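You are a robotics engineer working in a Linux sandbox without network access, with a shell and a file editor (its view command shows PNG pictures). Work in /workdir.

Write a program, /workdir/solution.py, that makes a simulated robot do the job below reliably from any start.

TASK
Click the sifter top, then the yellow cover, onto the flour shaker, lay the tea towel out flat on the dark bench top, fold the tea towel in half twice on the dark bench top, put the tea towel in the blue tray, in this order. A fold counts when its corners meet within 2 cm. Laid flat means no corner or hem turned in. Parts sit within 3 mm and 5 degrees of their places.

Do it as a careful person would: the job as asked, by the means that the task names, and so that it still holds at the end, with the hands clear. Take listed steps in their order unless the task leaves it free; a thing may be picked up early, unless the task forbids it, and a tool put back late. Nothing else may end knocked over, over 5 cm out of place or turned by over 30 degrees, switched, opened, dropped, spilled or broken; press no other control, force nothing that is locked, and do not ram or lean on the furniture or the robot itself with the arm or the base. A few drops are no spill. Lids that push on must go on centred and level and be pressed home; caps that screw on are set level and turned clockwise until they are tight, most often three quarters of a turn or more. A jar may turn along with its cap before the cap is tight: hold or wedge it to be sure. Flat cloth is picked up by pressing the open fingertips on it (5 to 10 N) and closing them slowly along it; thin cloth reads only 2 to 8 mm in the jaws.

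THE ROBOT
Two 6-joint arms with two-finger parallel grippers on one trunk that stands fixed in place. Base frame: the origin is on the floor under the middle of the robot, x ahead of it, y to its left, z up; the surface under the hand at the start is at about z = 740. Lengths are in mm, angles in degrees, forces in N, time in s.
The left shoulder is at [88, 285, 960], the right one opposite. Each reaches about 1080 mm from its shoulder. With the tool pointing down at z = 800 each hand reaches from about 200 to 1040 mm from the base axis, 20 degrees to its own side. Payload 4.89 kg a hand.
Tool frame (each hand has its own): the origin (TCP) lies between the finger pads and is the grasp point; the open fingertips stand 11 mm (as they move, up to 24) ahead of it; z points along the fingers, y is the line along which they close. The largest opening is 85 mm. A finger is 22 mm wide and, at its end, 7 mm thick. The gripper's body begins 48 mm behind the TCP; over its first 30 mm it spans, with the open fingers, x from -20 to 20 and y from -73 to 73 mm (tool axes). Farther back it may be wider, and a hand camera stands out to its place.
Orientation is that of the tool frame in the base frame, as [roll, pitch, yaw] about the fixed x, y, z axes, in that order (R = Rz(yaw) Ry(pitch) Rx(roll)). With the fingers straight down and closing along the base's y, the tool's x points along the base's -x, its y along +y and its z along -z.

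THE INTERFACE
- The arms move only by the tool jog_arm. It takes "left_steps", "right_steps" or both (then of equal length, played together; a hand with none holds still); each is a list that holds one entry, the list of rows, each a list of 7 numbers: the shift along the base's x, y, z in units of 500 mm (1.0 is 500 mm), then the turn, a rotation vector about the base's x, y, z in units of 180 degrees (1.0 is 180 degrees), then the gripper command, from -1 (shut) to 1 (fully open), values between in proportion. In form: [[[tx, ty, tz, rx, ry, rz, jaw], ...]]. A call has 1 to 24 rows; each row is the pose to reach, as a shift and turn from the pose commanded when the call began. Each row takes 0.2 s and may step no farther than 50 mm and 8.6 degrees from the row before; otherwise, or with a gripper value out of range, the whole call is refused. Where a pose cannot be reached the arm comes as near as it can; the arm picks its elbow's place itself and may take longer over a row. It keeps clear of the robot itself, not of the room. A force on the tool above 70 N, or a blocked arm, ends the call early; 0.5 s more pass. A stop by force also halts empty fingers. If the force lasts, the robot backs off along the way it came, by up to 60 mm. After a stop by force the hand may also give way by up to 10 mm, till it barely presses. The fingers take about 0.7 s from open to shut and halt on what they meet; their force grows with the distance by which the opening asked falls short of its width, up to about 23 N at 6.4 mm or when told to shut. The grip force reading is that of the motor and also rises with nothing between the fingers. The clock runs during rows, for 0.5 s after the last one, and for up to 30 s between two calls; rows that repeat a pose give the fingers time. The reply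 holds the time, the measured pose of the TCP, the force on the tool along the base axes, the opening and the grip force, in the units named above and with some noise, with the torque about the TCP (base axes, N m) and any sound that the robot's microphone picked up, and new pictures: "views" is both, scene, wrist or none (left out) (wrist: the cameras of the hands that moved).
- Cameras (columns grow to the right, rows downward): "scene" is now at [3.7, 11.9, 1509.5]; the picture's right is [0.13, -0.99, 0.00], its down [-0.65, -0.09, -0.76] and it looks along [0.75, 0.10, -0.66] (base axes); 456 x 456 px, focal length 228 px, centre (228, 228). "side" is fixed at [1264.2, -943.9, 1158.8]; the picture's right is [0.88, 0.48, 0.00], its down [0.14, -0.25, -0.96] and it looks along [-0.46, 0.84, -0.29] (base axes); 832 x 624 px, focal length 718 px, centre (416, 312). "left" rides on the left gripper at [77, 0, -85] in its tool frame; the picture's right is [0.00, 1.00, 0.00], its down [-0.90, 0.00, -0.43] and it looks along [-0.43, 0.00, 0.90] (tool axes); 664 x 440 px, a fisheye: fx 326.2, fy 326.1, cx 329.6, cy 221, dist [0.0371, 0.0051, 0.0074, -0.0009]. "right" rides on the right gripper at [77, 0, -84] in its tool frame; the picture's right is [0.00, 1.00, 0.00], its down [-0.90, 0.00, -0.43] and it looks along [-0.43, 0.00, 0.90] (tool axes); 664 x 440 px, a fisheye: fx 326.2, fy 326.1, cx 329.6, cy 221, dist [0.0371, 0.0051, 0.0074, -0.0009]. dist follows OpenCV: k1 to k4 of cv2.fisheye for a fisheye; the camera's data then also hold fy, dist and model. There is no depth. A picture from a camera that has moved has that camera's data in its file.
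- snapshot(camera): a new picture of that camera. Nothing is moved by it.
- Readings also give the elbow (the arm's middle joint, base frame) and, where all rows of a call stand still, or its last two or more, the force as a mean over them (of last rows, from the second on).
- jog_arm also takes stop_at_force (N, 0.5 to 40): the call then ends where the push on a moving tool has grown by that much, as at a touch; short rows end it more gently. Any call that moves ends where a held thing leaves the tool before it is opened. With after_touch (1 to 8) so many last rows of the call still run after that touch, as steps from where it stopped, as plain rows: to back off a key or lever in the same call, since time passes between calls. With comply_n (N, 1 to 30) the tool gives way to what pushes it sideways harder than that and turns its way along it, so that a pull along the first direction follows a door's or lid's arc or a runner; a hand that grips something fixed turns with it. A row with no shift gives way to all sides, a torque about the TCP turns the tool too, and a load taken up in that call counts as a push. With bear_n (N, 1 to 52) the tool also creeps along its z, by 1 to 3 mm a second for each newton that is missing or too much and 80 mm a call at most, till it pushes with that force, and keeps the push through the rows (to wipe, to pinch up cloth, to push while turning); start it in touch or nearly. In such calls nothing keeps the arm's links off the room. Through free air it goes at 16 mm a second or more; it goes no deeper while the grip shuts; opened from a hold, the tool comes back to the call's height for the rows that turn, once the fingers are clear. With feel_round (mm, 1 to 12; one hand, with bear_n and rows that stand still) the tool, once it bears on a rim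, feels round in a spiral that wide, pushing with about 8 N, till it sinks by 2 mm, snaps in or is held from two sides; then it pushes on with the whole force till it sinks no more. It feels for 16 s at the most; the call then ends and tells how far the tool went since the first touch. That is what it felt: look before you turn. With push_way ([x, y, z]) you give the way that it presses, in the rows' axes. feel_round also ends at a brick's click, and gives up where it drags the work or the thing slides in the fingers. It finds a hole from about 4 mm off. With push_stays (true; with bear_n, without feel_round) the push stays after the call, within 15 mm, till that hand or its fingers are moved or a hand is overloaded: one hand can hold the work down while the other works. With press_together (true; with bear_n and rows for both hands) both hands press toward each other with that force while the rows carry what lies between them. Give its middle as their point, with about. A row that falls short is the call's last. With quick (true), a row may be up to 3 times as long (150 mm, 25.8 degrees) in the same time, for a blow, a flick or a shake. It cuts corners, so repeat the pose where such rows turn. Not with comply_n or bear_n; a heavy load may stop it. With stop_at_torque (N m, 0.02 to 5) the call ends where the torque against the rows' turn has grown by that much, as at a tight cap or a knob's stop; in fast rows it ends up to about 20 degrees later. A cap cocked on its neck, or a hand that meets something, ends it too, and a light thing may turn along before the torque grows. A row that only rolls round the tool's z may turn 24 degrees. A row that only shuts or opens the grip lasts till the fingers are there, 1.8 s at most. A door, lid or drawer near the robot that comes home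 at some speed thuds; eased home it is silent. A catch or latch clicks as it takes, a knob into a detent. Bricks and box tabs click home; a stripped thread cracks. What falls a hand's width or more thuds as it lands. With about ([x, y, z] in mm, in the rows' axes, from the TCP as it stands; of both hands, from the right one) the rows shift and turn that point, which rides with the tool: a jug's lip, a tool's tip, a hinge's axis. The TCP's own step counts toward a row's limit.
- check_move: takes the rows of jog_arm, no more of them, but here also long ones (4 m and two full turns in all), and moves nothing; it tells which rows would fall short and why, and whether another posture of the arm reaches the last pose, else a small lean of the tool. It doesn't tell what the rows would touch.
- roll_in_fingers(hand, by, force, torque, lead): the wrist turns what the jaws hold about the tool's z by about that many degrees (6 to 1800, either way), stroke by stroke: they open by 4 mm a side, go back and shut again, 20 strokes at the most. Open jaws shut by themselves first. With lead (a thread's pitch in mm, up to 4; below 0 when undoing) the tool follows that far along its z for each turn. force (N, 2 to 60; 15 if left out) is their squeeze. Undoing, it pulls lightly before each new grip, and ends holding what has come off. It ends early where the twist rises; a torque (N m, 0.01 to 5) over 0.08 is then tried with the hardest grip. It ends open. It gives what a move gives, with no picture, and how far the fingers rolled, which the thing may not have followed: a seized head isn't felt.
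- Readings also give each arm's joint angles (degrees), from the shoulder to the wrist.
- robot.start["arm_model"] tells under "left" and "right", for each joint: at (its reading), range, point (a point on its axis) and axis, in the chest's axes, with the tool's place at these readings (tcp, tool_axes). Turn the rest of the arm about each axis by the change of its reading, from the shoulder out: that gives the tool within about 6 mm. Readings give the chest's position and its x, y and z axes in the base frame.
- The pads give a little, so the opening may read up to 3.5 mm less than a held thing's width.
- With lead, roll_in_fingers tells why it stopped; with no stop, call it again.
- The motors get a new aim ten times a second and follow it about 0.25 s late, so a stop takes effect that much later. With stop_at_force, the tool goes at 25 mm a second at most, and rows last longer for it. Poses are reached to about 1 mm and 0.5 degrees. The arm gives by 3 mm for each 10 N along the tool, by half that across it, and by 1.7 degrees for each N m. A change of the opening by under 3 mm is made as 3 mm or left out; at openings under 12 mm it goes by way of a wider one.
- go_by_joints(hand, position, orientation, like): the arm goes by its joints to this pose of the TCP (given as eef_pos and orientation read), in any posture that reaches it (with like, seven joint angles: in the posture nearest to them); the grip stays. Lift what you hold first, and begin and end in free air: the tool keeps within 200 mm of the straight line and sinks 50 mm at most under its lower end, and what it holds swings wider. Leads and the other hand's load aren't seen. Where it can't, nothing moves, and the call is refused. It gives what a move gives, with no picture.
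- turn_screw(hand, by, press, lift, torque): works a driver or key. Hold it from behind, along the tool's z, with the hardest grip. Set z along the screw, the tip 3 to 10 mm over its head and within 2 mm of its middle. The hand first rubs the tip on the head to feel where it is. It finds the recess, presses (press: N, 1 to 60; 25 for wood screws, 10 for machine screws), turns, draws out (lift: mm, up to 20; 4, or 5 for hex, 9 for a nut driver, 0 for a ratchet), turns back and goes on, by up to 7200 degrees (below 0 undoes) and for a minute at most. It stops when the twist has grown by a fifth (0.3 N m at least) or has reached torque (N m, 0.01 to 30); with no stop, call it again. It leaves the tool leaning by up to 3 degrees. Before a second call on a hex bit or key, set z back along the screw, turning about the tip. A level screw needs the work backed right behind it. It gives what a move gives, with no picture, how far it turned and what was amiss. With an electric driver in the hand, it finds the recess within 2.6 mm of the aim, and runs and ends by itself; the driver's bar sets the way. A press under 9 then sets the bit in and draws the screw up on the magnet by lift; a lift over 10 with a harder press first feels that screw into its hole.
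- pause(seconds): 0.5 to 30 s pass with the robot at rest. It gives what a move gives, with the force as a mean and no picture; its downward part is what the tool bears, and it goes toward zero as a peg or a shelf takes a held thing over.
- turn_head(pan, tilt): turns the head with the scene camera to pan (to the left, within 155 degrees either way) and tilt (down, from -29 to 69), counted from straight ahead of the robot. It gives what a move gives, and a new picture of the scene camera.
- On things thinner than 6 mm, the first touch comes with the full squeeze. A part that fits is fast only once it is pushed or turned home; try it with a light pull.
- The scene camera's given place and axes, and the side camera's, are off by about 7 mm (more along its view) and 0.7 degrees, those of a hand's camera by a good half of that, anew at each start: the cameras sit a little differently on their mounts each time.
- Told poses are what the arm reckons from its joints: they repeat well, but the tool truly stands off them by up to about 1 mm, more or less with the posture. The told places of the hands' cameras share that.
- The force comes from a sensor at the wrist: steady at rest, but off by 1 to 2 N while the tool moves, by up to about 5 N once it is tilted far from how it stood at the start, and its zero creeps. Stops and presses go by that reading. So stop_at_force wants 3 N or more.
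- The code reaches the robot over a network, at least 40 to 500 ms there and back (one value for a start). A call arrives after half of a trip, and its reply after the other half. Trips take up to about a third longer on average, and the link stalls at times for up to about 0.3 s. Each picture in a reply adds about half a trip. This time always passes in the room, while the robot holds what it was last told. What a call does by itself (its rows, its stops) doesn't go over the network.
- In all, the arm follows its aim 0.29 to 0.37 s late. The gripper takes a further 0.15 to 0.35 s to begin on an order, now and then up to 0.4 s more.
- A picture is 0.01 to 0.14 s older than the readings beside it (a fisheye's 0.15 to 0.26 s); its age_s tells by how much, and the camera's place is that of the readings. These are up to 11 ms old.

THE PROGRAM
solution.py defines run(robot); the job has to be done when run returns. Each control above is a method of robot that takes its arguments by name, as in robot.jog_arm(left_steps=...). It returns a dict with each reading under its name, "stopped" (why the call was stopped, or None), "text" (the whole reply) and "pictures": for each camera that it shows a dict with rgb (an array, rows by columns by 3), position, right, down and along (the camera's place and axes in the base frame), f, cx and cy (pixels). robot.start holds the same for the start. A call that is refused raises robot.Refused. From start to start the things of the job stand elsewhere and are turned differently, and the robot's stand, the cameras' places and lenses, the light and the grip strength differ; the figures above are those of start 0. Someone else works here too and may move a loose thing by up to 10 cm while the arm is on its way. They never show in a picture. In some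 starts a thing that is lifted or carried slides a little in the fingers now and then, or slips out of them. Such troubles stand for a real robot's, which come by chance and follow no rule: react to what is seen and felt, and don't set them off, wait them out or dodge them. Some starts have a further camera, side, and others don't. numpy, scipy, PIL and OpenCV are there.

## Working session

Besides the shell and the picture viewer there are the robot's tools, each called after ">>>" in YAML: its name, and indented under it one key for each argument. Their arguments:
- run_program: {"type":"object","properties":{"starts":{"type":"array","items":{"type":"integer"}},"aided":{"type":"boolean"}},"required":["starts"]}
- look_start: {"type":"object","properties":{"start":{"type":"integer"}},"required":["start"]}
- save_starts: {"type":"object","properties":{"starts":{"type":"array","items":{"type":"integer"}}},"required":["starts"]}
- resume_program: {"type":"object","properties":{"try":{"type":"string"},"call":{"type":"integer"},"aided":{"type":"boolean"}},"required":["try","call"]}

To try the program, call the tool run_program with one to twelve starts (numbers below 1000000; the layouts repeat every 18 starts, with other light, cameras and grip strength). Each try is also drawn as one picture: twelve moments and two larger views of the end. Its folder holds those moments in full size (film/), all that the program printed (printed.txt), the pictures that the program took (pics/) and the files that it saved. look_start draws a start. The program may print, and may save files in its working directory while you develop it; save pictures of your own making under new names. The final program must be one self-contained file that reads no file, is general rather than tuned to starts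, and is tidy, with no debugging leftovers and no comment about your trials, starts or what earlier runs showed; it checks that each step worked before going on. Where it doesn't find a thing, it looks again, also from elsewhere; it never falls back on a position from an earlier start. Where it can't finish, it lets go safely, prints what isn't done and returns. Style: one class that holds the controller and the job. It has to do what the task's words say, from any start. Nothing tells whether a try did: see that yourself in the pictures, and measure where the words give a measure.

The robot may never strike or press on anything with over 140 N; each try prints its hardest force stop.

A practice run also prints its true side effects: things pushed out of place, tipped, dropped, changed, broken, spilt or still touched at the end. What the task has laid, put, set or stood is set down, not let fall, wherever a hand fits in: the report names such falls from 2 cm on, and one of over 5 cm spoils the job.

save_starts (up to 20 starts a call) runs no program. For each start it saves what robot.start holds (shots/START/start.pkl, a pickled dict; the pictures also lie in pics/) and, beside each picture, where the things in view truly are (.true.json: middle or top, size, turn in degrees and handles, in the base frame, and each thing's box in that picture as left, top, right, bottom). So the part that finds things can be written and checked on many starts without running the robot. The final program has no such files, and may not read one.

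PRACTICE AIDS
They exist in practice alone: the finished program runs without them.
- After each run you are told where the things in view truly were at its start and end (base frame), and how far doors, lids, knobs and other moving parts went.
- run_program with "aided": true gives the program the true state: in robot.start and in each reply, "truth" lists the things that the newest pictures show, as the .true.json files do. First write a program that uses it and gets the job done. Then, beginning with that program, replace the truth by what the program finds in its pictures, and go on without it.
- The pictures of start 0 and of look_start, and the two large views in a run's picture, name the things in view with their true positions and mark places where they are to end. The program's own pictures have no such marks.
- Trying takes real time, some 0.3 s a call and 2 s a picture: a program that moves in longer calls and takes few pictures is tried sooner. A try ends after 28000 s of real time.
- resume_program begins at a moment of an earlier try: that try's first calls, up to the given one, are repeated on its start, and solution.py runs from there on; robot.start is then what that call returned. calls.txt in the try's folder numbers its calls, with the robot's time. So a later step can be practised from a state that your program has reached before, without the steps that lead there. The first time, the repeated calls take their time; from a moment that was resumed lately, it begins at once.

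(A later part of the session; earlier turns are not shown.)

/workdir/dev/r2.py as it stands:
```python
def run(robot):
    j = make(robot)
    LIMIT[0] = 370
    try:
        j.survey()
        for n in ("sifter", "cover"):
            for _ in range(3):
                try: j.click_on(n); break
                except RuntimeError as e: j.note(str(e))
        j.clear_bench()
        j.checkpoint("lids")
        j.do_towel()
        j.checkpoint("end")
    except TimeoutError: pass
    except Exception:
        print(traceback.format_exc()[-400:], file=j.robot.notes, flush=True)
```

```bash
cd /workdir/dev; ls; wc -l p*.py devwrap.py r2.py; cat p0_head.py p1_motion.py
```

```text
an.py
an2.py
base.py
cal_test.py
devwrap.py
e1.py
e2.py
e3.py
e4.py
e5.py
e6.py
e7.py
fake.py
geo.py
mk.sh
mont.py
nn.py
notes.sh
off.py
old_p4.py
p0_head.py
p1_motion.py
p2_vision.py
p3_lids.py
p4_towel.py
pv.py
r0.py
r1.py
r2.py
r3.py
sh.py
sv.py
t1.py
t2.py
  236 p0_head.py
  141 p1_motion.py
  147 p2_vision.py
  176 p3_lids.py
  241 p4_towel.py
   18 pv.py
   66 devwrap.py
   16 r2.py
 1041 total
"""Cap the flour shaker, then lay out, fold and put away the tea towel.

Lengths are in mm, angles in degrees, forces in N, all in the robot's base frame.
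"""
import itertools

import cv2
import numpy as np
from scipy.optimize import least_squares
from scipy.spatial.transform import Rotation

LEFT, RIGHT = HANDS = ("left", "right")
UP = np.array([0.0, 0.0, 1.0])
OPEN = 85.0                 # widest opening of the jaws
REACH_OF_TIPS = 24.0        # shut fingertips ahead of the TCP
BENCH_Z = 740.0
SILL_Z = 1045.0             # top of the window sill along the bench's left end
TRAY_HEIGHT = 30.0

# Round parts: size, and the brightness profile (radius, weight) across the edge of the top face.
PARTS = {
    "shaker": dict(height=88.0, radius=27.5, edge=((23.0, -0.5), (24.8, 1.0), (26.8, -0.5))),
    "sifter": dict(height=22.0, radius=30.0, edge=((21.3, 0.5), (23.2, -1.0), (25.2, 0.5))),
    "cover": dict(height=14.0, radius=27.5, edge=((26.0, 1.0), (28.4, -1.0))),
}
SEATED_TOP = {"sifter": 102.0, "cover": 108.0}  # height of the shaker with this lid clicked on
TOWEL_SHORT, TOWEL_LONG = 318.0, 425.0


def heading(degrees):
    """Level unit vector that points so many degrees to the left of straight ahead."""
    return np.array([np.cos(np.radians(degrees)), np.sin(np.radians(degrees)), 0.0])


def bearing(vector):
    return float(np.degrees(np.arctan2(vector[1], vector[0])))


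def unit(vector):
    return np.asarray(vector, float) / max(np.linalg.norm(vector), 1e-9)


def at(point, height):
    """The point so high over the bench."""
    return np.array([point[0], point[1], BENCH_Z + height])


def fingers_down(yaw=0.0, lean=0.0, toward=None):
    """Tool pointing down, its camera looking along `yaw`, its tips leaning `toward` a bearing."""
    axis = np.cross(heading(yaw if toward is None else toward), UP)
    return Rotation.from_rotvec(np.radians(lean) * axis) * Rotation.from_euler("xyz", [180, 0, 180 + yaw], degrees=True)


def tip_reach(opening):
    """The fingertips swing back as the jaws open."""
    return REACH_OF_TIPS - 0.9 * (57.0 - np.sqrt(57.0 ** 2 - (opening / 2 - 4.6) ** 2))


def hand_spheres(opening):
    """Fingers, knuckles, body, camera and plug of a hand as rows of x, y, z, radius in tool axes."""
    pairs = [(opening / 2 + 4, tip_reach(opening) - 10, 12), (opening / 2 + 10, -20, 18), (50, -62, 24)]
    return np.array([(0, side * y, z, r) for y, z, r in pairs for side in (-1, 1)]
                    + [(0, 0, -90, 42), (0, 0, -140, 45), (84, 0, -90, 24), (-52, 0, -105, 28)])


def camera_axes(picture):
    return np.array([picture["right"], picture["down"], picture["along"]], float)


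def fisheye_gain(picture, angle):
    return 1 + sum(k * angle ** (2 * n + 2) for n, k in enumerate(picture["dist"]))


def to_pixels(picture, points):
    """Where points show in a hand camera's picture."""
    local = (np.asarray(points) - picture["position"]) @ camera_axes(picture).T
    radius = np.maximum(np.hypot(local[..., 0], local[..., 1]), 1e-6)
    angle = np.arctan2(radius, local[..., 2])
    scale = angle * fisheye_gain(picture, angle) / radius
    return np.stack([picture["cx"] + picture["f"] * scale * local[..., 0],
                     picture["cy"] + picture["fy"] * scale * local[..., 1]], -1)


def to_plane(picture, pixels, z):
    """Where the rays through pixels of a hand camera meet the level plane at z."""
    offset = (pixels - [picture["cx"], picture["cy"]]) / [picture["f"], picture["fy"]]
    radius = angle = np.maximum(np.linalg.norm(offset, axis=1), 1e-9)
    for _ in range(6):
        angle = radius / fisheye_gain(picture, angle)
    rays = np.c_[offset * (np.sin(angle) / radius)[:, None], np.cos(angle)] @ camera_axes(picture)
    return picture["position"] + rays * ((z - picture["position"][2]) / rays[:, 2:])


def remounted(picture, error):
    """The picture with its camera shifted (mm) and turned (mrad) in its own axes."""
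    axes = camera_axes(picture)
    right, down, along = Rotation.from_rotvec(error[3:] / 1000).as_matrix() @ axes
    return dict(picture, position=picture["position"] + error[:3] @ axes, right=right, down=down, along=along)


def clear_of_fingers(picture, position, rotation, opening, loaded=False):
    """Mask of the pixels that show the room, not the hand, its load or the lens's dark corners."""
    rows, columns = picture["rgb"].shape[:2]
    clear = cv2.circle(np.zeros((rows, columns), np.uint8), (columns // 2, rows // 2), 350, 1, -1)
    clear[:2] = clear[-55:] = clear[:, :3] = clear[:, -3:] = 0
    half, tip = opening / 2, tip_reach(opening) + 3
    profile = [(half - 3, tip), (half + 13, tip), (half + 36, -24), (80, -52), (10, -52), (half - 5, -25)]
    shapes = [[(x, side * y, z) for x in (-14, 14) for y, z in profile] for side in (-1, 1)]
    if loaded:
        shapes.append([(x, y, z) for x in (-33, 33) for y in (-half, half) for z in (tip + 6, -8)])
    for shape in shapes:
        pixels = to_pixels(picture, position + rotation.apply(shape))
        cv2.fillConvexPoly(clear, cv2.convexHull(pixels.astype(np.int32)), 0)
    return clear


def plan_view(picture, box, height=0.0, step=1.0):
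    """Log colours of the plane so high over the bench (rows along x, columns along y), and where it is in view."""
    x, y = np.meshgrid(np.arange(box[0], box[1], step), np.arange(box[2], box[3], step), indexing="ij")
    pixels = to_pixels(picture, np.stack([x, y, np.full_like(x, BENCH_Z + height)], -1)).astype(np.float32)
    u, v = pixels[..., 0], pixels[..., 1]
    colours = cv2.remap(np.log(picture["rgb"].astype(np.float32) + 5), u, v, cv2.INTER_LINEAR)
    return colours, cv2.remap(picture["clear"], u, v, cv2.INTER_NEAREST) > 0


def disc(radius):
    return cv2.getStructuringElement(cv2.MORPH_ELLIPSE, (2 * int(radius) + 1,) * 2)


def disc_mean(image, radius):
    kernel = disc(radius).astype(np.float32)
    return cv2.filter2D(image.astype(np.float32), -1, kernel / kernel.sum())


def outlines(mask):
    """Outer contours of a plan view's mask as arrays of row, column; the largest first."""
    found = cv2.findContours(mask.astype(np.uint8), cv2.RETR_EXTERNAL, cv2.CHAIN_APPROX_NONE)[0]
    return [c[:, 0, ::-1].astype(np.float32) for c in sorted(found, key=cv2.contourArea, reverse=True)]


def tip_of(outline, outward):
    """The outline's point farthest along a direction, and the directions of the two edges that leave it."""
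    index = (outline @ outward[:2]).argmax()
    ring = np.roll(outline, -index, axis=0) - outline[index]
    return outline[index], *(unit(way[(np.linalg.norm(way, axis=1) > 45).argmax()]) for way in (ring, ring[::-1]))


def spot_on_cloth(outline, corner, along, inward, margin=15.0):
    """The place nearest to a corner, a finger's width inside its hem, that has cloth all round it."""
    contour = outline.astype(np.float32)
    spots = [(a + abs(25 - b) / 2, corner + a * along + b * inward) for a in range(18, 90, 4) for b in range(1, 50, 4)]
    return min(spots, key=lambda spot: spot[0] + 10 * max(0, margin - cv2.pointPolygonTest(contour, spot[1], True)))[1]


def quadrangle(outline):
    """Corners of the four straight sides that fit an outline, anticlockwise from near right, and its largest misfit."""
    box = cv2.boxPoints(cv2.minAreaRect(outline.astype(np.float32))).astype(float)
    middle = box.mean(0)
    box = box[np.argsort([bearing(corner - middle) for corner in box])]
    normals, offsets = [], []
    for start, end in zip(box, np.roll(box, -1, axis=0)):
        along, inward = unit(end - start), middle - (start + end) / 2
        share = (outline - start) @ along / np.linalg.norm(end - start)
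        side = outline[(np.abs(share - 0.5) < 0.4) & ((outline - start) @ inward < 0.6 * inward @ inward)]
        dx, dy, x, y = cv2.fitLine(side.astype(np.float32), cv2.DIST_HUBER, 0, 0.01, 0.01).ravel() \
            if len(side) > 10 else (*along, *start)
        normals.append([-dy, dx])
        offsets.append(dx * y - dy * x)
    corners = np.array([np.linalg.lstsq([normals[i - 1], normals[i]], [offsets[i - 1], offsets[i]], rcond=None)[0]
                        for i in range(4)])
    border = np.linspace(corners, np.roll(corners, -1, axis=0), 30).reshape(-1, 2)
    return corners, np.linalg.norm(border[:, None] - outline, axis=2).min(1).max()


def side_lengths(corners):
    """Of the right, far, left and near side."""
    return np.linalg.norm(np.roll(corners, -1, axis=0) - corners, axis=1)


def times_folded(corners, misfit):
    """0 for a towel that lies flat, 1 or 2 for one neatly folded so often, else None."""
    deep, wide = side_lengths(corners).reshape(2, 2).T
    sizes = ((TOWEL_SHORT, TOWEL_LONG, 12, 12), (TOWEL_SHORT / 2, TOWEL_LONG, 16, 16), (TOWEL_LONG / 2, TOWEL_SHORT / 2, 25, 25))
    for folds, (depth, width, slack, most_misfit) in enumerate(sizes):
        if max(*abs(deep - depth), *abs(wide - width)) < slack and misfit < most_misfit:
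            return folds
    return None


def weave_slant(picture, start, end, inward):
    """By how many degrees the checks just inside a line run askew to it."""
    along = np.linspace(start, end, int(np.linalg.norm(end - start) / 1.5))
    points = along[len(along) // 8:-len(along) // 8, None] + np.arange(8, 60, 1.5)[:, None] * inward
    pixels = to_pixels(picture, np.insert(points, 2, BENCH_Z + 3, axis=-1)).astype(np.float32)
    colours = cv2.remap(np.log(picture["rgb"].astype(np.float32) + 5), pixels[..., 0], pixels[..., 1], cv2.INTER_LINEAR)
    down, right = np.gradient(cv2.GaussianBlur(colours[..., 0] - colours[..., 1], (0, 0), 1.2))
    slope = (down + 1j * right)[3:-3, 3:-3]
    turns = [np.angle((part ** 4 / (np.abs(part) ** 3 + 1e-9)).sum(), deg=True) / 4 for part in np.array_split(slope, 3)]
    return 0.6 * np.abs(turns).mean() + 0.4 * np.ptp(turns)


def long_hems(picture, outline):
    """Long hems that lie on top and run across the bench, each as (flaw, right end, left end, way into the cloth)."""
    hull = cv2.approxPolyDP(cv2.convexHull(outline.astype(np.float32)), 5, True)[:, 0].astype(float)
    hems = []
    for right, left in itertools.permutations(hull, 2):
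        length, along = np.linalg.norm(left - right), unit(left - right)
        inward = np.array([along[1], -along[0]])
        inward *= np.sign(inward @ (outline.mean(0) - right))
        depths = (outline - right) @ inward
        if TOWEL_LONG - 85 < length < TOWEL_LONG + 20 and along[1] > 0.55 and depths.max() > 215 and depths.min() > -135:
            slant = weave_slant(picture, right, left, inward)
            if slant < 11:
                hems.append((slant + abs(length - TOWEL_LONG) / 12, right, left, inward))
    return hems


class Job:
    """The controller and the job. A step that goes wrong raises RuntimeError and is tried afresh."""

    def __init__(self, robot):
        self.robot = robot
        self.now = robot.start
        self.model = robot.start["arm_model"]
        self.aim = {hand: self.pose(hand) for hand in HANDS}
        self.jaw = {hand: OPEN for hand in HANDS}
        self.held = {}                                  # hand -> least opening while it has its load
        self.mount_error = {hand: np.zeros(6) for hand in HANDS}
        self.front = self.left_end = None               # the bench's edges
        self.tray = None                                # corners of the tray's rim
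        self.places = {}                                # part -> where it was last seen
        self.lids_on = []
        self.snaps = 0                                  # how many the microphone has picked up
        self.in_hand = None                             # the part that the left hand took last
        self.shaker_home = None                         # set while the shaker stands aside

    # ---------------------------------------------------------------- motion

    def pose(self, hand):
        return (np.array(self.now[hand + "_eef_pos"], float),
                Rotation.from_euler("xyz", self.now[hand + "_orientation"], degrees=True))

    def opening(self, hand):
        return self.now[hand + "_gripper_width"]

    def play(self, rows, **options):
        """Run rows of (position, rotation, opening) for each hand; True unless the robot stopped early."""
        count = max(map(len, rows.values()))
        for first in range(0, count, 24):
            chunk = {hand: [way[min(i, len(way) - 1)] for i in range(first, min(first + 24, count))]
                     for hand, way in rows.items()}
            steps = {}
            for hand, way in chunk.items():
                origin, turn = self.aim[hand]
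                steps[hand + "_steps"] = [[[*map(float, (p - origin) / 500),
                                            *map(float, (r * turn.inv()).as_rotvec() / np.pi),
                                            float(np.clip(2 * jaw / OPEN - 1, -1, 1))] for p, r, jaw in way]]
            self.now = self.robot.jog_arm(**steps, **options)
            stopped = self.now["stopped"]
            self.snaps += any(line.startswith("heard") and "snap" in line for line in self.now["text"].splitlines())
            for hand, way in chunk.items():
                position, rotation, self.jaw[hand] = way[-1]
                true_position, true_rotation = self.pose(hand)
                arrived = (np.linalg.norm(true_position - position) < 8
                           and (true_rotation * rotation.inv()).magnitude() < 0.06)
                keep = arrived and not stopped and "bear_n" not in options
                self.aim[hand] = (position, rotation) if keep else (true_position, true_rotation)
            for hand, least in list(self.held.items()):
                if self.opening(hand) < least:
                    del self.held[hand]
                    raise RuntimeError(f"the {hand} hand lost its load")
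            if stopped:
                if "stop_at_force" not in options:
                    raise RuntimeError(stopped)
                return False
        return True

    def move(self, ways, step=45.0, rest=0, **options):
        """Lead each hand through its waypoints (position, rotation, opening); what is left out stays."""
        ways = {hand: way if isinstance(way, list) else [way] for hand, way in ways.items()}
        last = {hand: (*self.aim[hand], self.jaw[hand]) for hand in ways}
        rows = {hand: [] for hand in ways}
        for index in range(max(map(len, ways.values()))):
            goal, count = {}, 1
            for hand, way in ways.items():
                given = (*way[min(index, len(way) - 1)], None, None)
                position, rotation, jaw = (old if new is None else new for old, new in zip(last[hand], given))
                goal[hand] = (np.asarray(position, float), rotation, jaw)
                count = max(count, np.linalg.norm(position - last[hand][0]) / step,
                            np.degrees((rotation * last[hand][1].inv()).magnitude()) / 8.3)
            count = int(np.ceil(count))
            for hand in ways:
                (p0, r0, _), (p1, r1, jaw) = last[hand], goal[hand]
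                turn = (r1 * r0.inv()).as_rotvec()
                rows[hand] += [(p0 + (p1 - p0) * i / count, Rotation.from_rotvec(turn * i / count) * r0, jaw)
                               for i in range(1, count + 1)]
            last = goal
        finished = self.play({hand: way + way[-1:] * rest for hand, way in rows.items()}, **options)
        if finished and rest and not options:
            self.aim.update({hand: self.pose(hand) for hand in ways})
        return finished

    def travel(self, goals, height=0.0, rest=1):
        """Go to the goals by way of at least this height over the bench."""
        ways = {}
        for hand, (position, rotation, *jaw) in goals.items():
            here = self.aim[hand][0]
            ways[hand] = [(at(here, max(height, here[2] - BENCH_Z)),),
                          (at(position, max(height, position[2] - BENCH_Z)), rotation, *jaw), (position,)]
        self.move(ways, rest=rest)

    def set_jaws(self, openings, **options):
        """Step each hand's jaws through the openings and wait until they stand still."""
        self.play({hand: [(*self.aim[hand], jaw) for jaw in steps] for hand, steps in openings.items()}, **options)
        for _ in range(4):
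            moving = [hand for hand in openings if self.opening(hand) > self.jaw[hand] + 4
                      and self.now[hand + "_grasp_force"] < 12 or self.opening(hand) < self.jaw[hand] - 6]
            if not moving:
                break
            self.play({hand: [(*self.aim[hand], self.jaw[hand])] for hand in moving})

    def let_go(self, openings):
        for hand in openings:
            self.held.pop(hand, None)
        self.set_jaws({hand: [jaw] for hand, jaw in openings.items()})

    def joints_for(self, hand, position, rotation):
        """Places of the arm's joints with the tool at this pose, or None if it is out of easy reach."""
        model = self.model[hand]
        limits = np.array(model["range"], float).T + [[8], [-8]]
        limits[:, 2] = 0
        chest = np.array(self.robot.start["chest position"])
        angles = np.array(model["at"], float)
        for _ in range(30):
            turn, shift, points, axes = np.eye(3), np.zeros(3), [], []
            for point, axis, change in zip(model["point"], model["axis"], np.radians(angles - model["at"])):
                points.append(turn @ point + shift)
                axes.append(turn @ axis)
                swing = cv2.Rodrigues(axes[-1] * change)[0]
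                turn, shift = swing @ turn, swing @ (shift - points[-1]) + points[-1]
            tcp, tool = turn @ model["tcp"] + shift, turn @ np.transpose(model["tool_axes"])
            miss = np.r_[position - chest - tcp, 300 * Rotation.from_matrix(rotation.as_matrix() @ tool.T).as_rotvec()]
            if np.linalg.norm(miss) < 1:
                return np.array(points) + chest
            jacobian = np.vstack([np.cross(axes, tcp - np.array(points)).T, 300 * np.transpose(axes)])
            change = np.degrees(jacobian.T @ np.linalg.solve(jacobian @ jacobian.T + 25 * np.eye(6), miss))
            angles = np.clip(angles + change * min(1, 25 / np.abs(change).max()), *limits)
        return None

    def reaches(self, hand, position, rotation):
        """Whether the arm gets there with its elbow and wrist clear of the window sill."""
        joints = self.joints_for(hand, position, rotation)
        return joints is not None and all(y < self.left_end - 76 or z > SILL_Z + 70 for _, y, z in joints[3:])

    def leaning_to_reach(self, hand, position, yaw, least=0.0, toward=None, ahead=0.0):
        """The most upright tool that gets a point so far ahead of its TCP there; it leans outward by default."""
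        if toward is None:
            toward = bearing(position - self.model[hand]["point"][0])
        for lean in np.arange(least, 69, 4):
            rotation = fingers_down(yaw, lean, toward)
            tcp = position - rotation.apply([0, 0, ahead])
            if self.reaches(hand, tcp, rotation) and self.reaches(hand, at(tcp, max(tcp[2] - BENCH_Z, 110) + 20), rotation):
                return rotation
        raise RuntimeError(f"{np.round(position)} is out of the {hand} hand's reach")

    def clearance(self, position, rotation, opening, ignore=()):
        """Least gap between the hand at this pose and the round parts."""
        spheres = hand_spheres(opening)
        centres = position + rotation.apply(spheres[:, :3])
        gaps = [100.0]
        for name, place in self.places.items():
            if name not in ignore:
                beside = np.linalg.norm(centres[:, :2] - place[:2], axis=1) - 30
                above = centres[:, 2] - BENCH_Z - self.height_of(name)
                gaps.append((np.hypot(np.maximum(beside, 0), np.maximum(above, 0)) - spheres[:, 3]).min())
        return min(gaps)
```

```bash
cd /workdir/dev; cat p2_vision.py
```

```text
    # ---------------------------------------------------------------- seeing

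    def picture(self, hand):
        """A picture of the hand's camera, corrected for its mount, with a mask of what the fingers leave clear."""
        picture = remounted(self.robot.snapshot(camera=hand)["pictures"][hand], self.mount_error[hand])
        clear = clear_of_fingers(picture, *self.pose(hand), self.opening(hand), hand in self.held)
        return dict(picture, hand=hand, clear=clear)

    def against_wood(self, picture, box, height=0.0, step=1.0):
        """Plan view in log ratios to the bench's own colour, as red, green, blue and where it is in view."""
        colours, seen = plan_view(picture, (600, 1100, -380, 680), step=6.0)
        colours = colours[seen]
        warmth, redness = colours[:, 0] - colours[:, 2], colours[:, 0] - colours[:, 1]
        brown = colours[(warmth > 0.02) & (warmth < 0.5) & (redness > 0.04) & (redness < 0.35)]
        if len(brown) < 50:
            raise RuntimeError("the bench is not in view")
        wood = np.median(brown[brown[:, 1] <= np.percentile(brown[:, 1], 70)], axis=0)
        colours, seen = plan_view(picture, box, height, step)
        return (*np.moveaxis(colours - wood, -1, 0), seen)

    def grain_matches(self, first, second, size=56, slack=20):
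        """Pixels in two pictures that show the same patches of wood grain."""
        middle = (first["position"] + second["position"]) / 2
        box = (600, 980, middle[1] - 300, middle[1] + 300)
        grain, usable = [], True
        for picture in (first, second):
            red, green, blue, seen = self.against_wood(picture, box)
            usable = usable & seen & (np.abs(green) < 0.45) & (np.abs(red - blue) < 0.22)
            colours = np.dstack([red, green, blue])
            grain.append(cv2.GaussianBlur(colours, (0, 0), 1.5) - cv2.GaussianBlur(colours, (0, 0), 6))
        pairs = []
        for i, j in itertools.product(*(range(slack, n - size - slack, size // 2) for n in usable.shape)):
            if not usable[i - 4:i + size + 4, j - 4:j + size + 4].all():
                continue
            fit = cv2.matchTemplate(grain[1][i - slack:i + size + slack, j - slack:j + size + slack],
                                    grain[0][i:i + size, j:j + size], cv2.TM_CCOEFF_NORMED)
            u, v = np.unravel_index(fit.argmax(), fit.shape)
            if fit[u, v] > 0.5 and 0 < min(u, v) and max(u, v) < 2 * slack:
                fine = [(a - c) / (2 * (a - 2 * b + c)) for a, b, c in (fit[u - 1:u + 2, v], fit[u, v - 1:v + 2])]
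                point = at((box[0] + i + size / 2, box[2] + j + size / 2), 0)
                pairs.append((point, point + [u + fine[0] - slack, v + fine[1] - slack, 0]))
        pairs = np.reshape(pairs, (-1, 2, 3))
        return to_pixels(first, pairs[:, 0]), to_pixels(second, pairs[:, 1])

    def calibrate(self, pictures):
        """Find how the hand cameras sit on their mounts, so that the wood grain agrees between the pictures."""
        links = [(a, b, *self.grain_matches(a, b)) for a, b in itertools.combinations(pictures, 2)]

        def misfit(errors):
            error = dict(zip(HANDS, errors.reshape(2, 6)))
            gaps = [to_plane(remounted(a, error[a["hand"]]), in_a, BENCH_Z)
                    - to_plane(remounted(b, error[b["hand"]]), in_b, BENCH_Z) for a, b, in_a, in_b in links if len(in_a)]
            return np.concatenate([gap[:, :2].ravel() for gap in gaps] + [0.05 * errors])

        errors = least_squares(misfit, np.zeros(12), loss="soft_l1").x
        errors = least_squares(misfit, errors, loss="cauchy", f_scale=0.7).x
        self.mount_error = dict(zip(HANDS, errors.reshape(2, 6)))
        return [remounted(picture, self.mount_error[picture["hand"]]) for picture in pictures]

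    def find_bench(self, picture):
        """The front edge and the left end are where the brown of the wood ends."""
        box = (540, 900, 150, 900)
        red, _, blue, seen = self.against_wood(picture, box)
        warmth = np.where(seen, np.clip(red - blue, -0.3, 0.1), np.nan)

        def steepest_rise(profile):
            rise = np.nan_to_num(np.convolve(profile, np.r_[np.ones(6), -np.ones(6)], "valid"))
            return int(rise.argmax()) + 5.5

        self.front = box[0] + steepest_rise(np.ma.masked_invalid(warmth[:140, :400]).mean(1).filled(np.nan))
        self.left_end = box[3] - 1 - steepest_rise(np.ma.masked_invalid(warmth[80:, :400:-1]).mean(0).filled(np.nan))

    def find_tray(self, picture):
        """Note the corners of the tray's rim if the whole of it is in view."""
        box = (self.front - 40, self.front + 520, picture["position"][1] - 380, picture["position"][1] + 380)
        red, _, blue, seen = self.against_wood(picture, box, TRAY_HEIGHT, 2.0)
        on_bench = np.arange(len(red))[:, None] * 2.0 > 40
        mask = cv2.morphologyEx((seen & on_bench & (blue - red > 0.45)).astype(np.uint8), cv2.MORPH_OPEN, disc(2))
        for outline in outlines(mask)[:1]:
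            rectangle = cv2.minAreaRect(outline * 2.0)
            if 215 < min(rectangle[1]) < 260 and 280 < max(rectangle[1]) < 325:
                self.tray = cv2.boxPoints(rectangle).astype(float) + [box[0], box[2]]
                return True
        return False

    def height_of(self, name):
        return SEATED_TOP[self.lids_on[-1]] if name == "shaker" and self.lids_on else PARTS[name]["height"]

    def face_of(self, name):
        """The part whose top face shows from above."""
        return self.lids_on[-1] if name == "shaker" and self.lids_on else name

    def spot_part(self, name, pictures):
        """Rough place of a part: a disc of its colour on which the pictures agree at its height."""
        step, face = 2.0, self.face_of(name)
        box = (self.front, self.front + 500, self.tray[:, 1].max(), self.left_end)
        x, y = np.meshgrid(np.arange(box[0], box[1], step), np.arange(box[2], box[3], step), indexing="ij")
        total, views, darkest = 0.0, 0, np.inf
        for picture in pictures:
            red, green, blue, seen = self.against_wood(picture, box, self.height_of(name), step)
            if face == "cover":
                alike = (green > 0.35) & (green - blue > 0.1) & (red - green < 0.1)
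            else:
                alike = ((blue - red > 0.21) | (green > 0.55)) & (blue - red < 0.54) & (red - green < -0.08)
            in_view = disc_mean(seen, 20 / step) > 0.9
            share = (disc_mean(alike, 26 / step) - 2 * (disc_mean(alike, 60 / step) - 0.42).clip(0)
                     - 10 * disc_mean(red - green > 0.25, 22 / step) - 0.15 * (y > self.left_end - 70))
            total, views = total + in_view * share, views + in_view
            darkest = np.minimum(darkest, np.where(in_view, disc_mean(green, 14 / step), np.inf))
        score = total / np.maximum(views, 1) - 0.1 * (views < len(pictures))
        score[(darkest > 0.12) == (face == "shaker")] -= 0.3
        for other, place in self.places.items():
            if other != name:
                score[np.hypot(x - place[0], y - place[1]) < 45] = 0
        best = cv2.GaussianBlur(score.astype(np.float32), (0, 0), 2).argmax()
        return at((x.flat[best], y.flat[best]), 0) if score.flat[best] > 0.6 else None

    def fit_rim(self, picture, face, near, height, slack=12.0):
        """Exact middle of a part's top face close to a place, or None if its edge does not show there."""
        angles = np.radians(np.arange(0, 360, 5))
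        ring = np.c_[np.cos(angles), np.sin(angles), np.zeros_like(angles)]
        grey = np.log(picture["rgb"][..., :2].mean(-1, dtype=np.float32) + 5)
        centre = at(near, height)
        for span, step in ((slack, 1.0), (1.2, 0.2)):
            ticks = np.arange(-span, span + step / 2, step)
            centres = centre + np.array([(dx, dy, 0) for dx in ticks for dy in ticks])
            contrast = 0
            for radius, weight in PARTS[face]["edge"]:
                pixels = to_pixels(picture, centres[:, None] + radius * ring).astype(np.float32)
                contrast = contrast + weight * cv2.remap(grey, pixels[..., 0], pixels[..., 1], cv2.INTER_CUBIC)
            best = np.tanh(contrast / (0.5 if face == "cover" else 0.2)).mean(1).argmax()
            centre, support = centres[best], (contrast[best] > 0.015).mean()
        return at(centre, 0) if support > 0.72 else None

    def find_towel(self, picture, height=1.0):
        """Outline of the bright patch on the bench that has the most red checks, or None."""
        step = 1.5
        box = (self.front + 2, self.front + 600, self.tray[:, 1].min() - 60, self.left_end - 8)
        red, green, blue, seen = self.against_wood(picture, box, height, step)
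        cloth = seen & (np.maximum(red, 0.8 * blue) > 0.36) & (blue - red < 0.5)
        cloth = cv2.morphologyEx(cloth.astype(np.uint8), cv2.MORPH_CLOSE, disc(3))
        count, patches = cv2.connectedComponents(cv2.morphologyEx(cloth, cv2.MORPH_OPEN, disc(1)))
        checks = np.bincount(patches[(red - green > 0.3) & (patches > 0)], minlength=count)
        if checks.max() < 30:
            return None
        return outlines(patches == checks.argmax())[0].astype(float) * step + [box[0], box[2]]
```

```bash
cd /workdir/dev; cat p3_lids.py
```

```text
    # ---------------------------------------------------------------- the bench and the shaker

    def right_rest(self):
        """Pose from which the right hand sees the tray and is out of the left hand's way."""
        y = -260.0 if self.tray is None else self.tray[:, 1].mean() - 120
        return at((745, y), 350), fingers_down(15), OPEN

    def survey(self):
        """Calibrate the hand cameras and find the bench, the tray and the three parts."""
        pictures = []
        self.move({LEFT: (at((720, 430), 370), fingers_down(), OPEN),
                   RIGHT: (at((730, -40), 270), fingers_down(75), OPEN)}, rest=1)
        pictures += [self.picture(hand) for hand in HANDS]
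        self.move({LEFT: (at((780, 330), 260), fingers_down(-80)), RIGHT: self.right_rest()}, rest=1)
        pictures += [self.picture(hand) for hand in HANDS]
        self.move({LEFT: (at((780, 290), 380), fingers_down())}, rest=1)
        pictures = self.calibrate(pictures + [self.picture(LEFT)])
        self.find_bench(pictures[0])
        if not self.find_tray(pictures[3]):
            self.search_tray()
        for name in ("cover", "shaker", "sifter"):
            self.note_place(name, self.spot_part(name, pictures[0::4]))

    def search_tray(self):
        position, rotation, jaw = self.right_rest()
        for shift in ((0, 0, 0), (40, 90, 20), (-50, 60, 50), (40, -90, 20), (-50, -60, 50), (80, 0, 30)):
            goal = position + shift
            self.travel({RIGHT: (goal, self.leaning_to_reach(RIGHT, goal, 15), jaw)}, 150)
            if self.find_tray(self.picture(RIGHT)):
                return
        raise RuntimeError("the tray is not to be seen")

    def note_place(self, name, place):
        if place is None:
            self.places.pop(name, None)
        else:
            self.places[name] = place

    def search_parts(self, attempt):
        """Look over the bench afresh, from other places each time."""
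        x = (740, 800, 700)[attempt % 3]
        pictures = []
        for y in (self.left_end - 250, self.left_end - (430, 400, 600)[attempt % 3]):
            self.travel({LEFT: (at((x, y), 340), self.leaning_to_reach(LEFT, at((x, y), 340), 0))}, 180)
            pictures.append(self.picture(LEFT))
        loose = [name for name in ("cover", "shaker", "sifter") if name not in self.lids_on and name != self.carried()]
        self.places = {}
        for name in loose:
            self.note_place(name, self.spot_part(name, pictures))

    def carried(self):
        return self.in_hand if LEFT in self.held else None

    def locate(self, name, yaw=0.0):
        """Exact place of a part, seen from close above it."""
        for attempt in range(4):
            if name in self.places:
                over = at(self.places[name] + 45 * heading(yaw), self.height_of(name) / 4 + 150)
                self.travel({LEFT: (over, self.leaning_to_reach(LEFT, over, yaw))}, 155)
                picture = self.picture(LEFT)
                place = self.fit_rim(picture, self.face_of(name), self.places[name], self.height_of(name), 15.0)
                if place is not None:
                    self.places[name] = place
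                    return place
            self.search_parts(attempt)
        raise RuntimeError(f"the {name} is not to be seen")

    def choose_grip(self, stations, opening, ignore):
        """Yaw and lean of the left hand that suit all the TCP stations: in reach and clear of the other parts."""
        best, least = None, np.inf
        for lean in (0, 8, -8, 16, -16, 22, -22, 28, -28):
            for yaw in range(-120, 121, 15):
                rotation = fingers_down(yaw, lean)
                gap = min(self.clearance(station, rotation, opening, ignore) for station in stations)
                cost = abs(lean) + 0.03 * abs(yaw) + 3 * max(0, 18 - gap)
                if cost < least and all(self.reaches(LEFT, station + lift * UP, rotation)
                                        for station in stations for lift in (0, 70)):
                    best, least = (yaw, lean), cost
        if best is None:
            raise RuntimeError("no grip is in reach")
        return best

    def take_part(self, name, tip_height, goal):
        """Grip a part in a way that suits its goal too; gives the TCP's offset from its foot, and the hand's yaw."""
        width = 2 * PARTS["sifter" if name == "shaker" else name]["radius"]
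        wide = width + 18
        for _ in range(4):
            place = self.locate(name)
            yaw, lean = self.choose_grip([foot + (tip_height + tip_reach(width)) * UP for foot in (place, goal)],
                                         wide, (name,))
            rotation = fingers_down(yaw, lean)
            offset = (tip_height + 11 * np.sin(np.radians(abs(lean)))) * UP - rotation.apply([0, 0, tip_reach(width)])
            self.travel({LEFT: (place + offset + 75 * UP, rotation, wide)}, 155)
            place = self.fit_rim(self.picture(LEFT), self.face_of(name), place, self.height_of(name), 6.0)
            if place is None:
                continue
            self.places[name] = place
            if not self.move({LEFT: [(place + offset + 45 * UP,), (place + offset,)]}, step=15, rest=1, stop_at_force=8):
                continue
            self.set_jaws({LEFT: [0]})
            if abs(self.opening(LEFT) - width + 1.5) < 3.5:
                self.held[LEFT], self.in_hand = width - 8, name
                del self.places[name]
                return self.pose(LEFT)[0] - place, yaw
            self.let_go({LEFT: wide})
        raise RuntimeError(f"the {name} could not be gripped")

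    def set_down(self, foot, offset):
        """Lower the part in the left hand until the bench bears it, and leave it there."""
        self.move({LEFT: (foot + offset - 12 * UP,)}, step=6, stop_at_force=4)
        self.places[self.in_hand] = foot
        self.let_go({LEFT: 78})
        self.move({LEFT: (self.aim[LEFT][0] + 50 * UP,)})

    def press(self, force, **options):
        self.move({LEFT: (None,)}, rest=2, bear_n=force, push_way=[0, 0, -1], **options)

    def seat_lid(self, name, offset, yaw):
        """Push the lid in the hand onto the shaker; True if it has snapped on or sits deep enough to let go."""
        rotation, seat, snaps = self.aim[LEFT][1], SEATED_TOP[name] - PARTS[name]["height"], self.snaps
        for _ in range(3):
            self.move({LEFT: (at(self.aim[LEFT][0], max(self.aim[LEFT][0][2] - BENCH_Z, 155)),)})
            foot = self.locate("shaker", yaw) + offset
            self.move({LEFT: (foot + (self.height_of("shaker") + 25) * UP, rotation)}, step=30, rest=1)
            if self.move({LEFT: (foot + (seat - 6) * UP,)}, step=5, stop_at_force=5):
                continue
            self.press(17)
            if self.snaps == snaps and self.pose(LEFT)[0][2] > foot[2] + seat + 3:
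                self.press(17, feel_round=6)
            return self.snaps > snaps or self.pose(LEFT)[0][2] < foot[2] + seat + 3
        return False

    def press_home(self, name, force):
        """Press on the middle of the lid with shut fingertips."""
        rotation = self.aim[LEFT][1]
        top = at(self.places["shaker"], SEATED_TOP[name] + 3) - rotation.apply([0, 0, REACH_OF_TIPS])
        self.move({LEFT: (top + 30 * UP,)})
        self.set_jaws({LEFT: [0]})
        self.move({LEFT: (top - 10 * UP,)}, step=5, stop_at_force=5)
        self.press(force)
        self.move({LEFT: (top + 35 * UP, rotation)})

    def click_on(self, name):
        """Carry a lid to the shaker and press it on until it is heard to snap."""
        if "shaker" not in self.places:
            self.locate("shaker")
        offset, yaw = self.take_part(name, 3.0, self.places["shaker"] + (SEATED_TOP[name] - PARTS[name]["height"]) * UP)
        source, rotation, snaps = self.pose(LEFT)[0] - offset, self.aim[LEFT][1], self.snaps
        if not self.seat_lid(name, offset, yaw):
            self.travel({LEFT: (source + offset + 20 * UP, rotation)}, 155)
            self.set_down(source, offset)
            raise RuntimeError(f"the {name} did not go onto the shaker")
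        self.let_go({LEFT: 78})
        for force in (30, 45):
            self.press_home(name, force)
            if self.snaps > snaps:
                self.lids_on.append(name)
                return
        raise RuntimeError(f"the {name} did not snap on")

    def shift_shaker(self, goal):
        """Move the capped shaker just clear of the bench, round the left of the towel, without turning it."""
        offset, _ = self.take_part("shaker", 76.0, goal)
        start = self.pose(LEFT)[0] - offset
        bend = at(min(start, goal, key=lambda foot: foot[1]), 0) + [0, min(120, abs(goal[1] - start[1])), 0]
        self.move({LEFT: [(foot + offset + 6 * UP,) for foot in (start, bend, goal)]}, step=30, rest=1)
        self.set_down(goal, offset)

    def clear_bench(self):
        """Stand the shaker aside if it is where the towel needs room."""
        place = self.locate("shaker")
        if place[0] < 830 or place[1] < self.towel_side() + 570:
            if self.shaker_home is None:
                self.shaker_home = place
            self.shift_shaker(at((self.front + 350, self.left_end - 125), 0))
```

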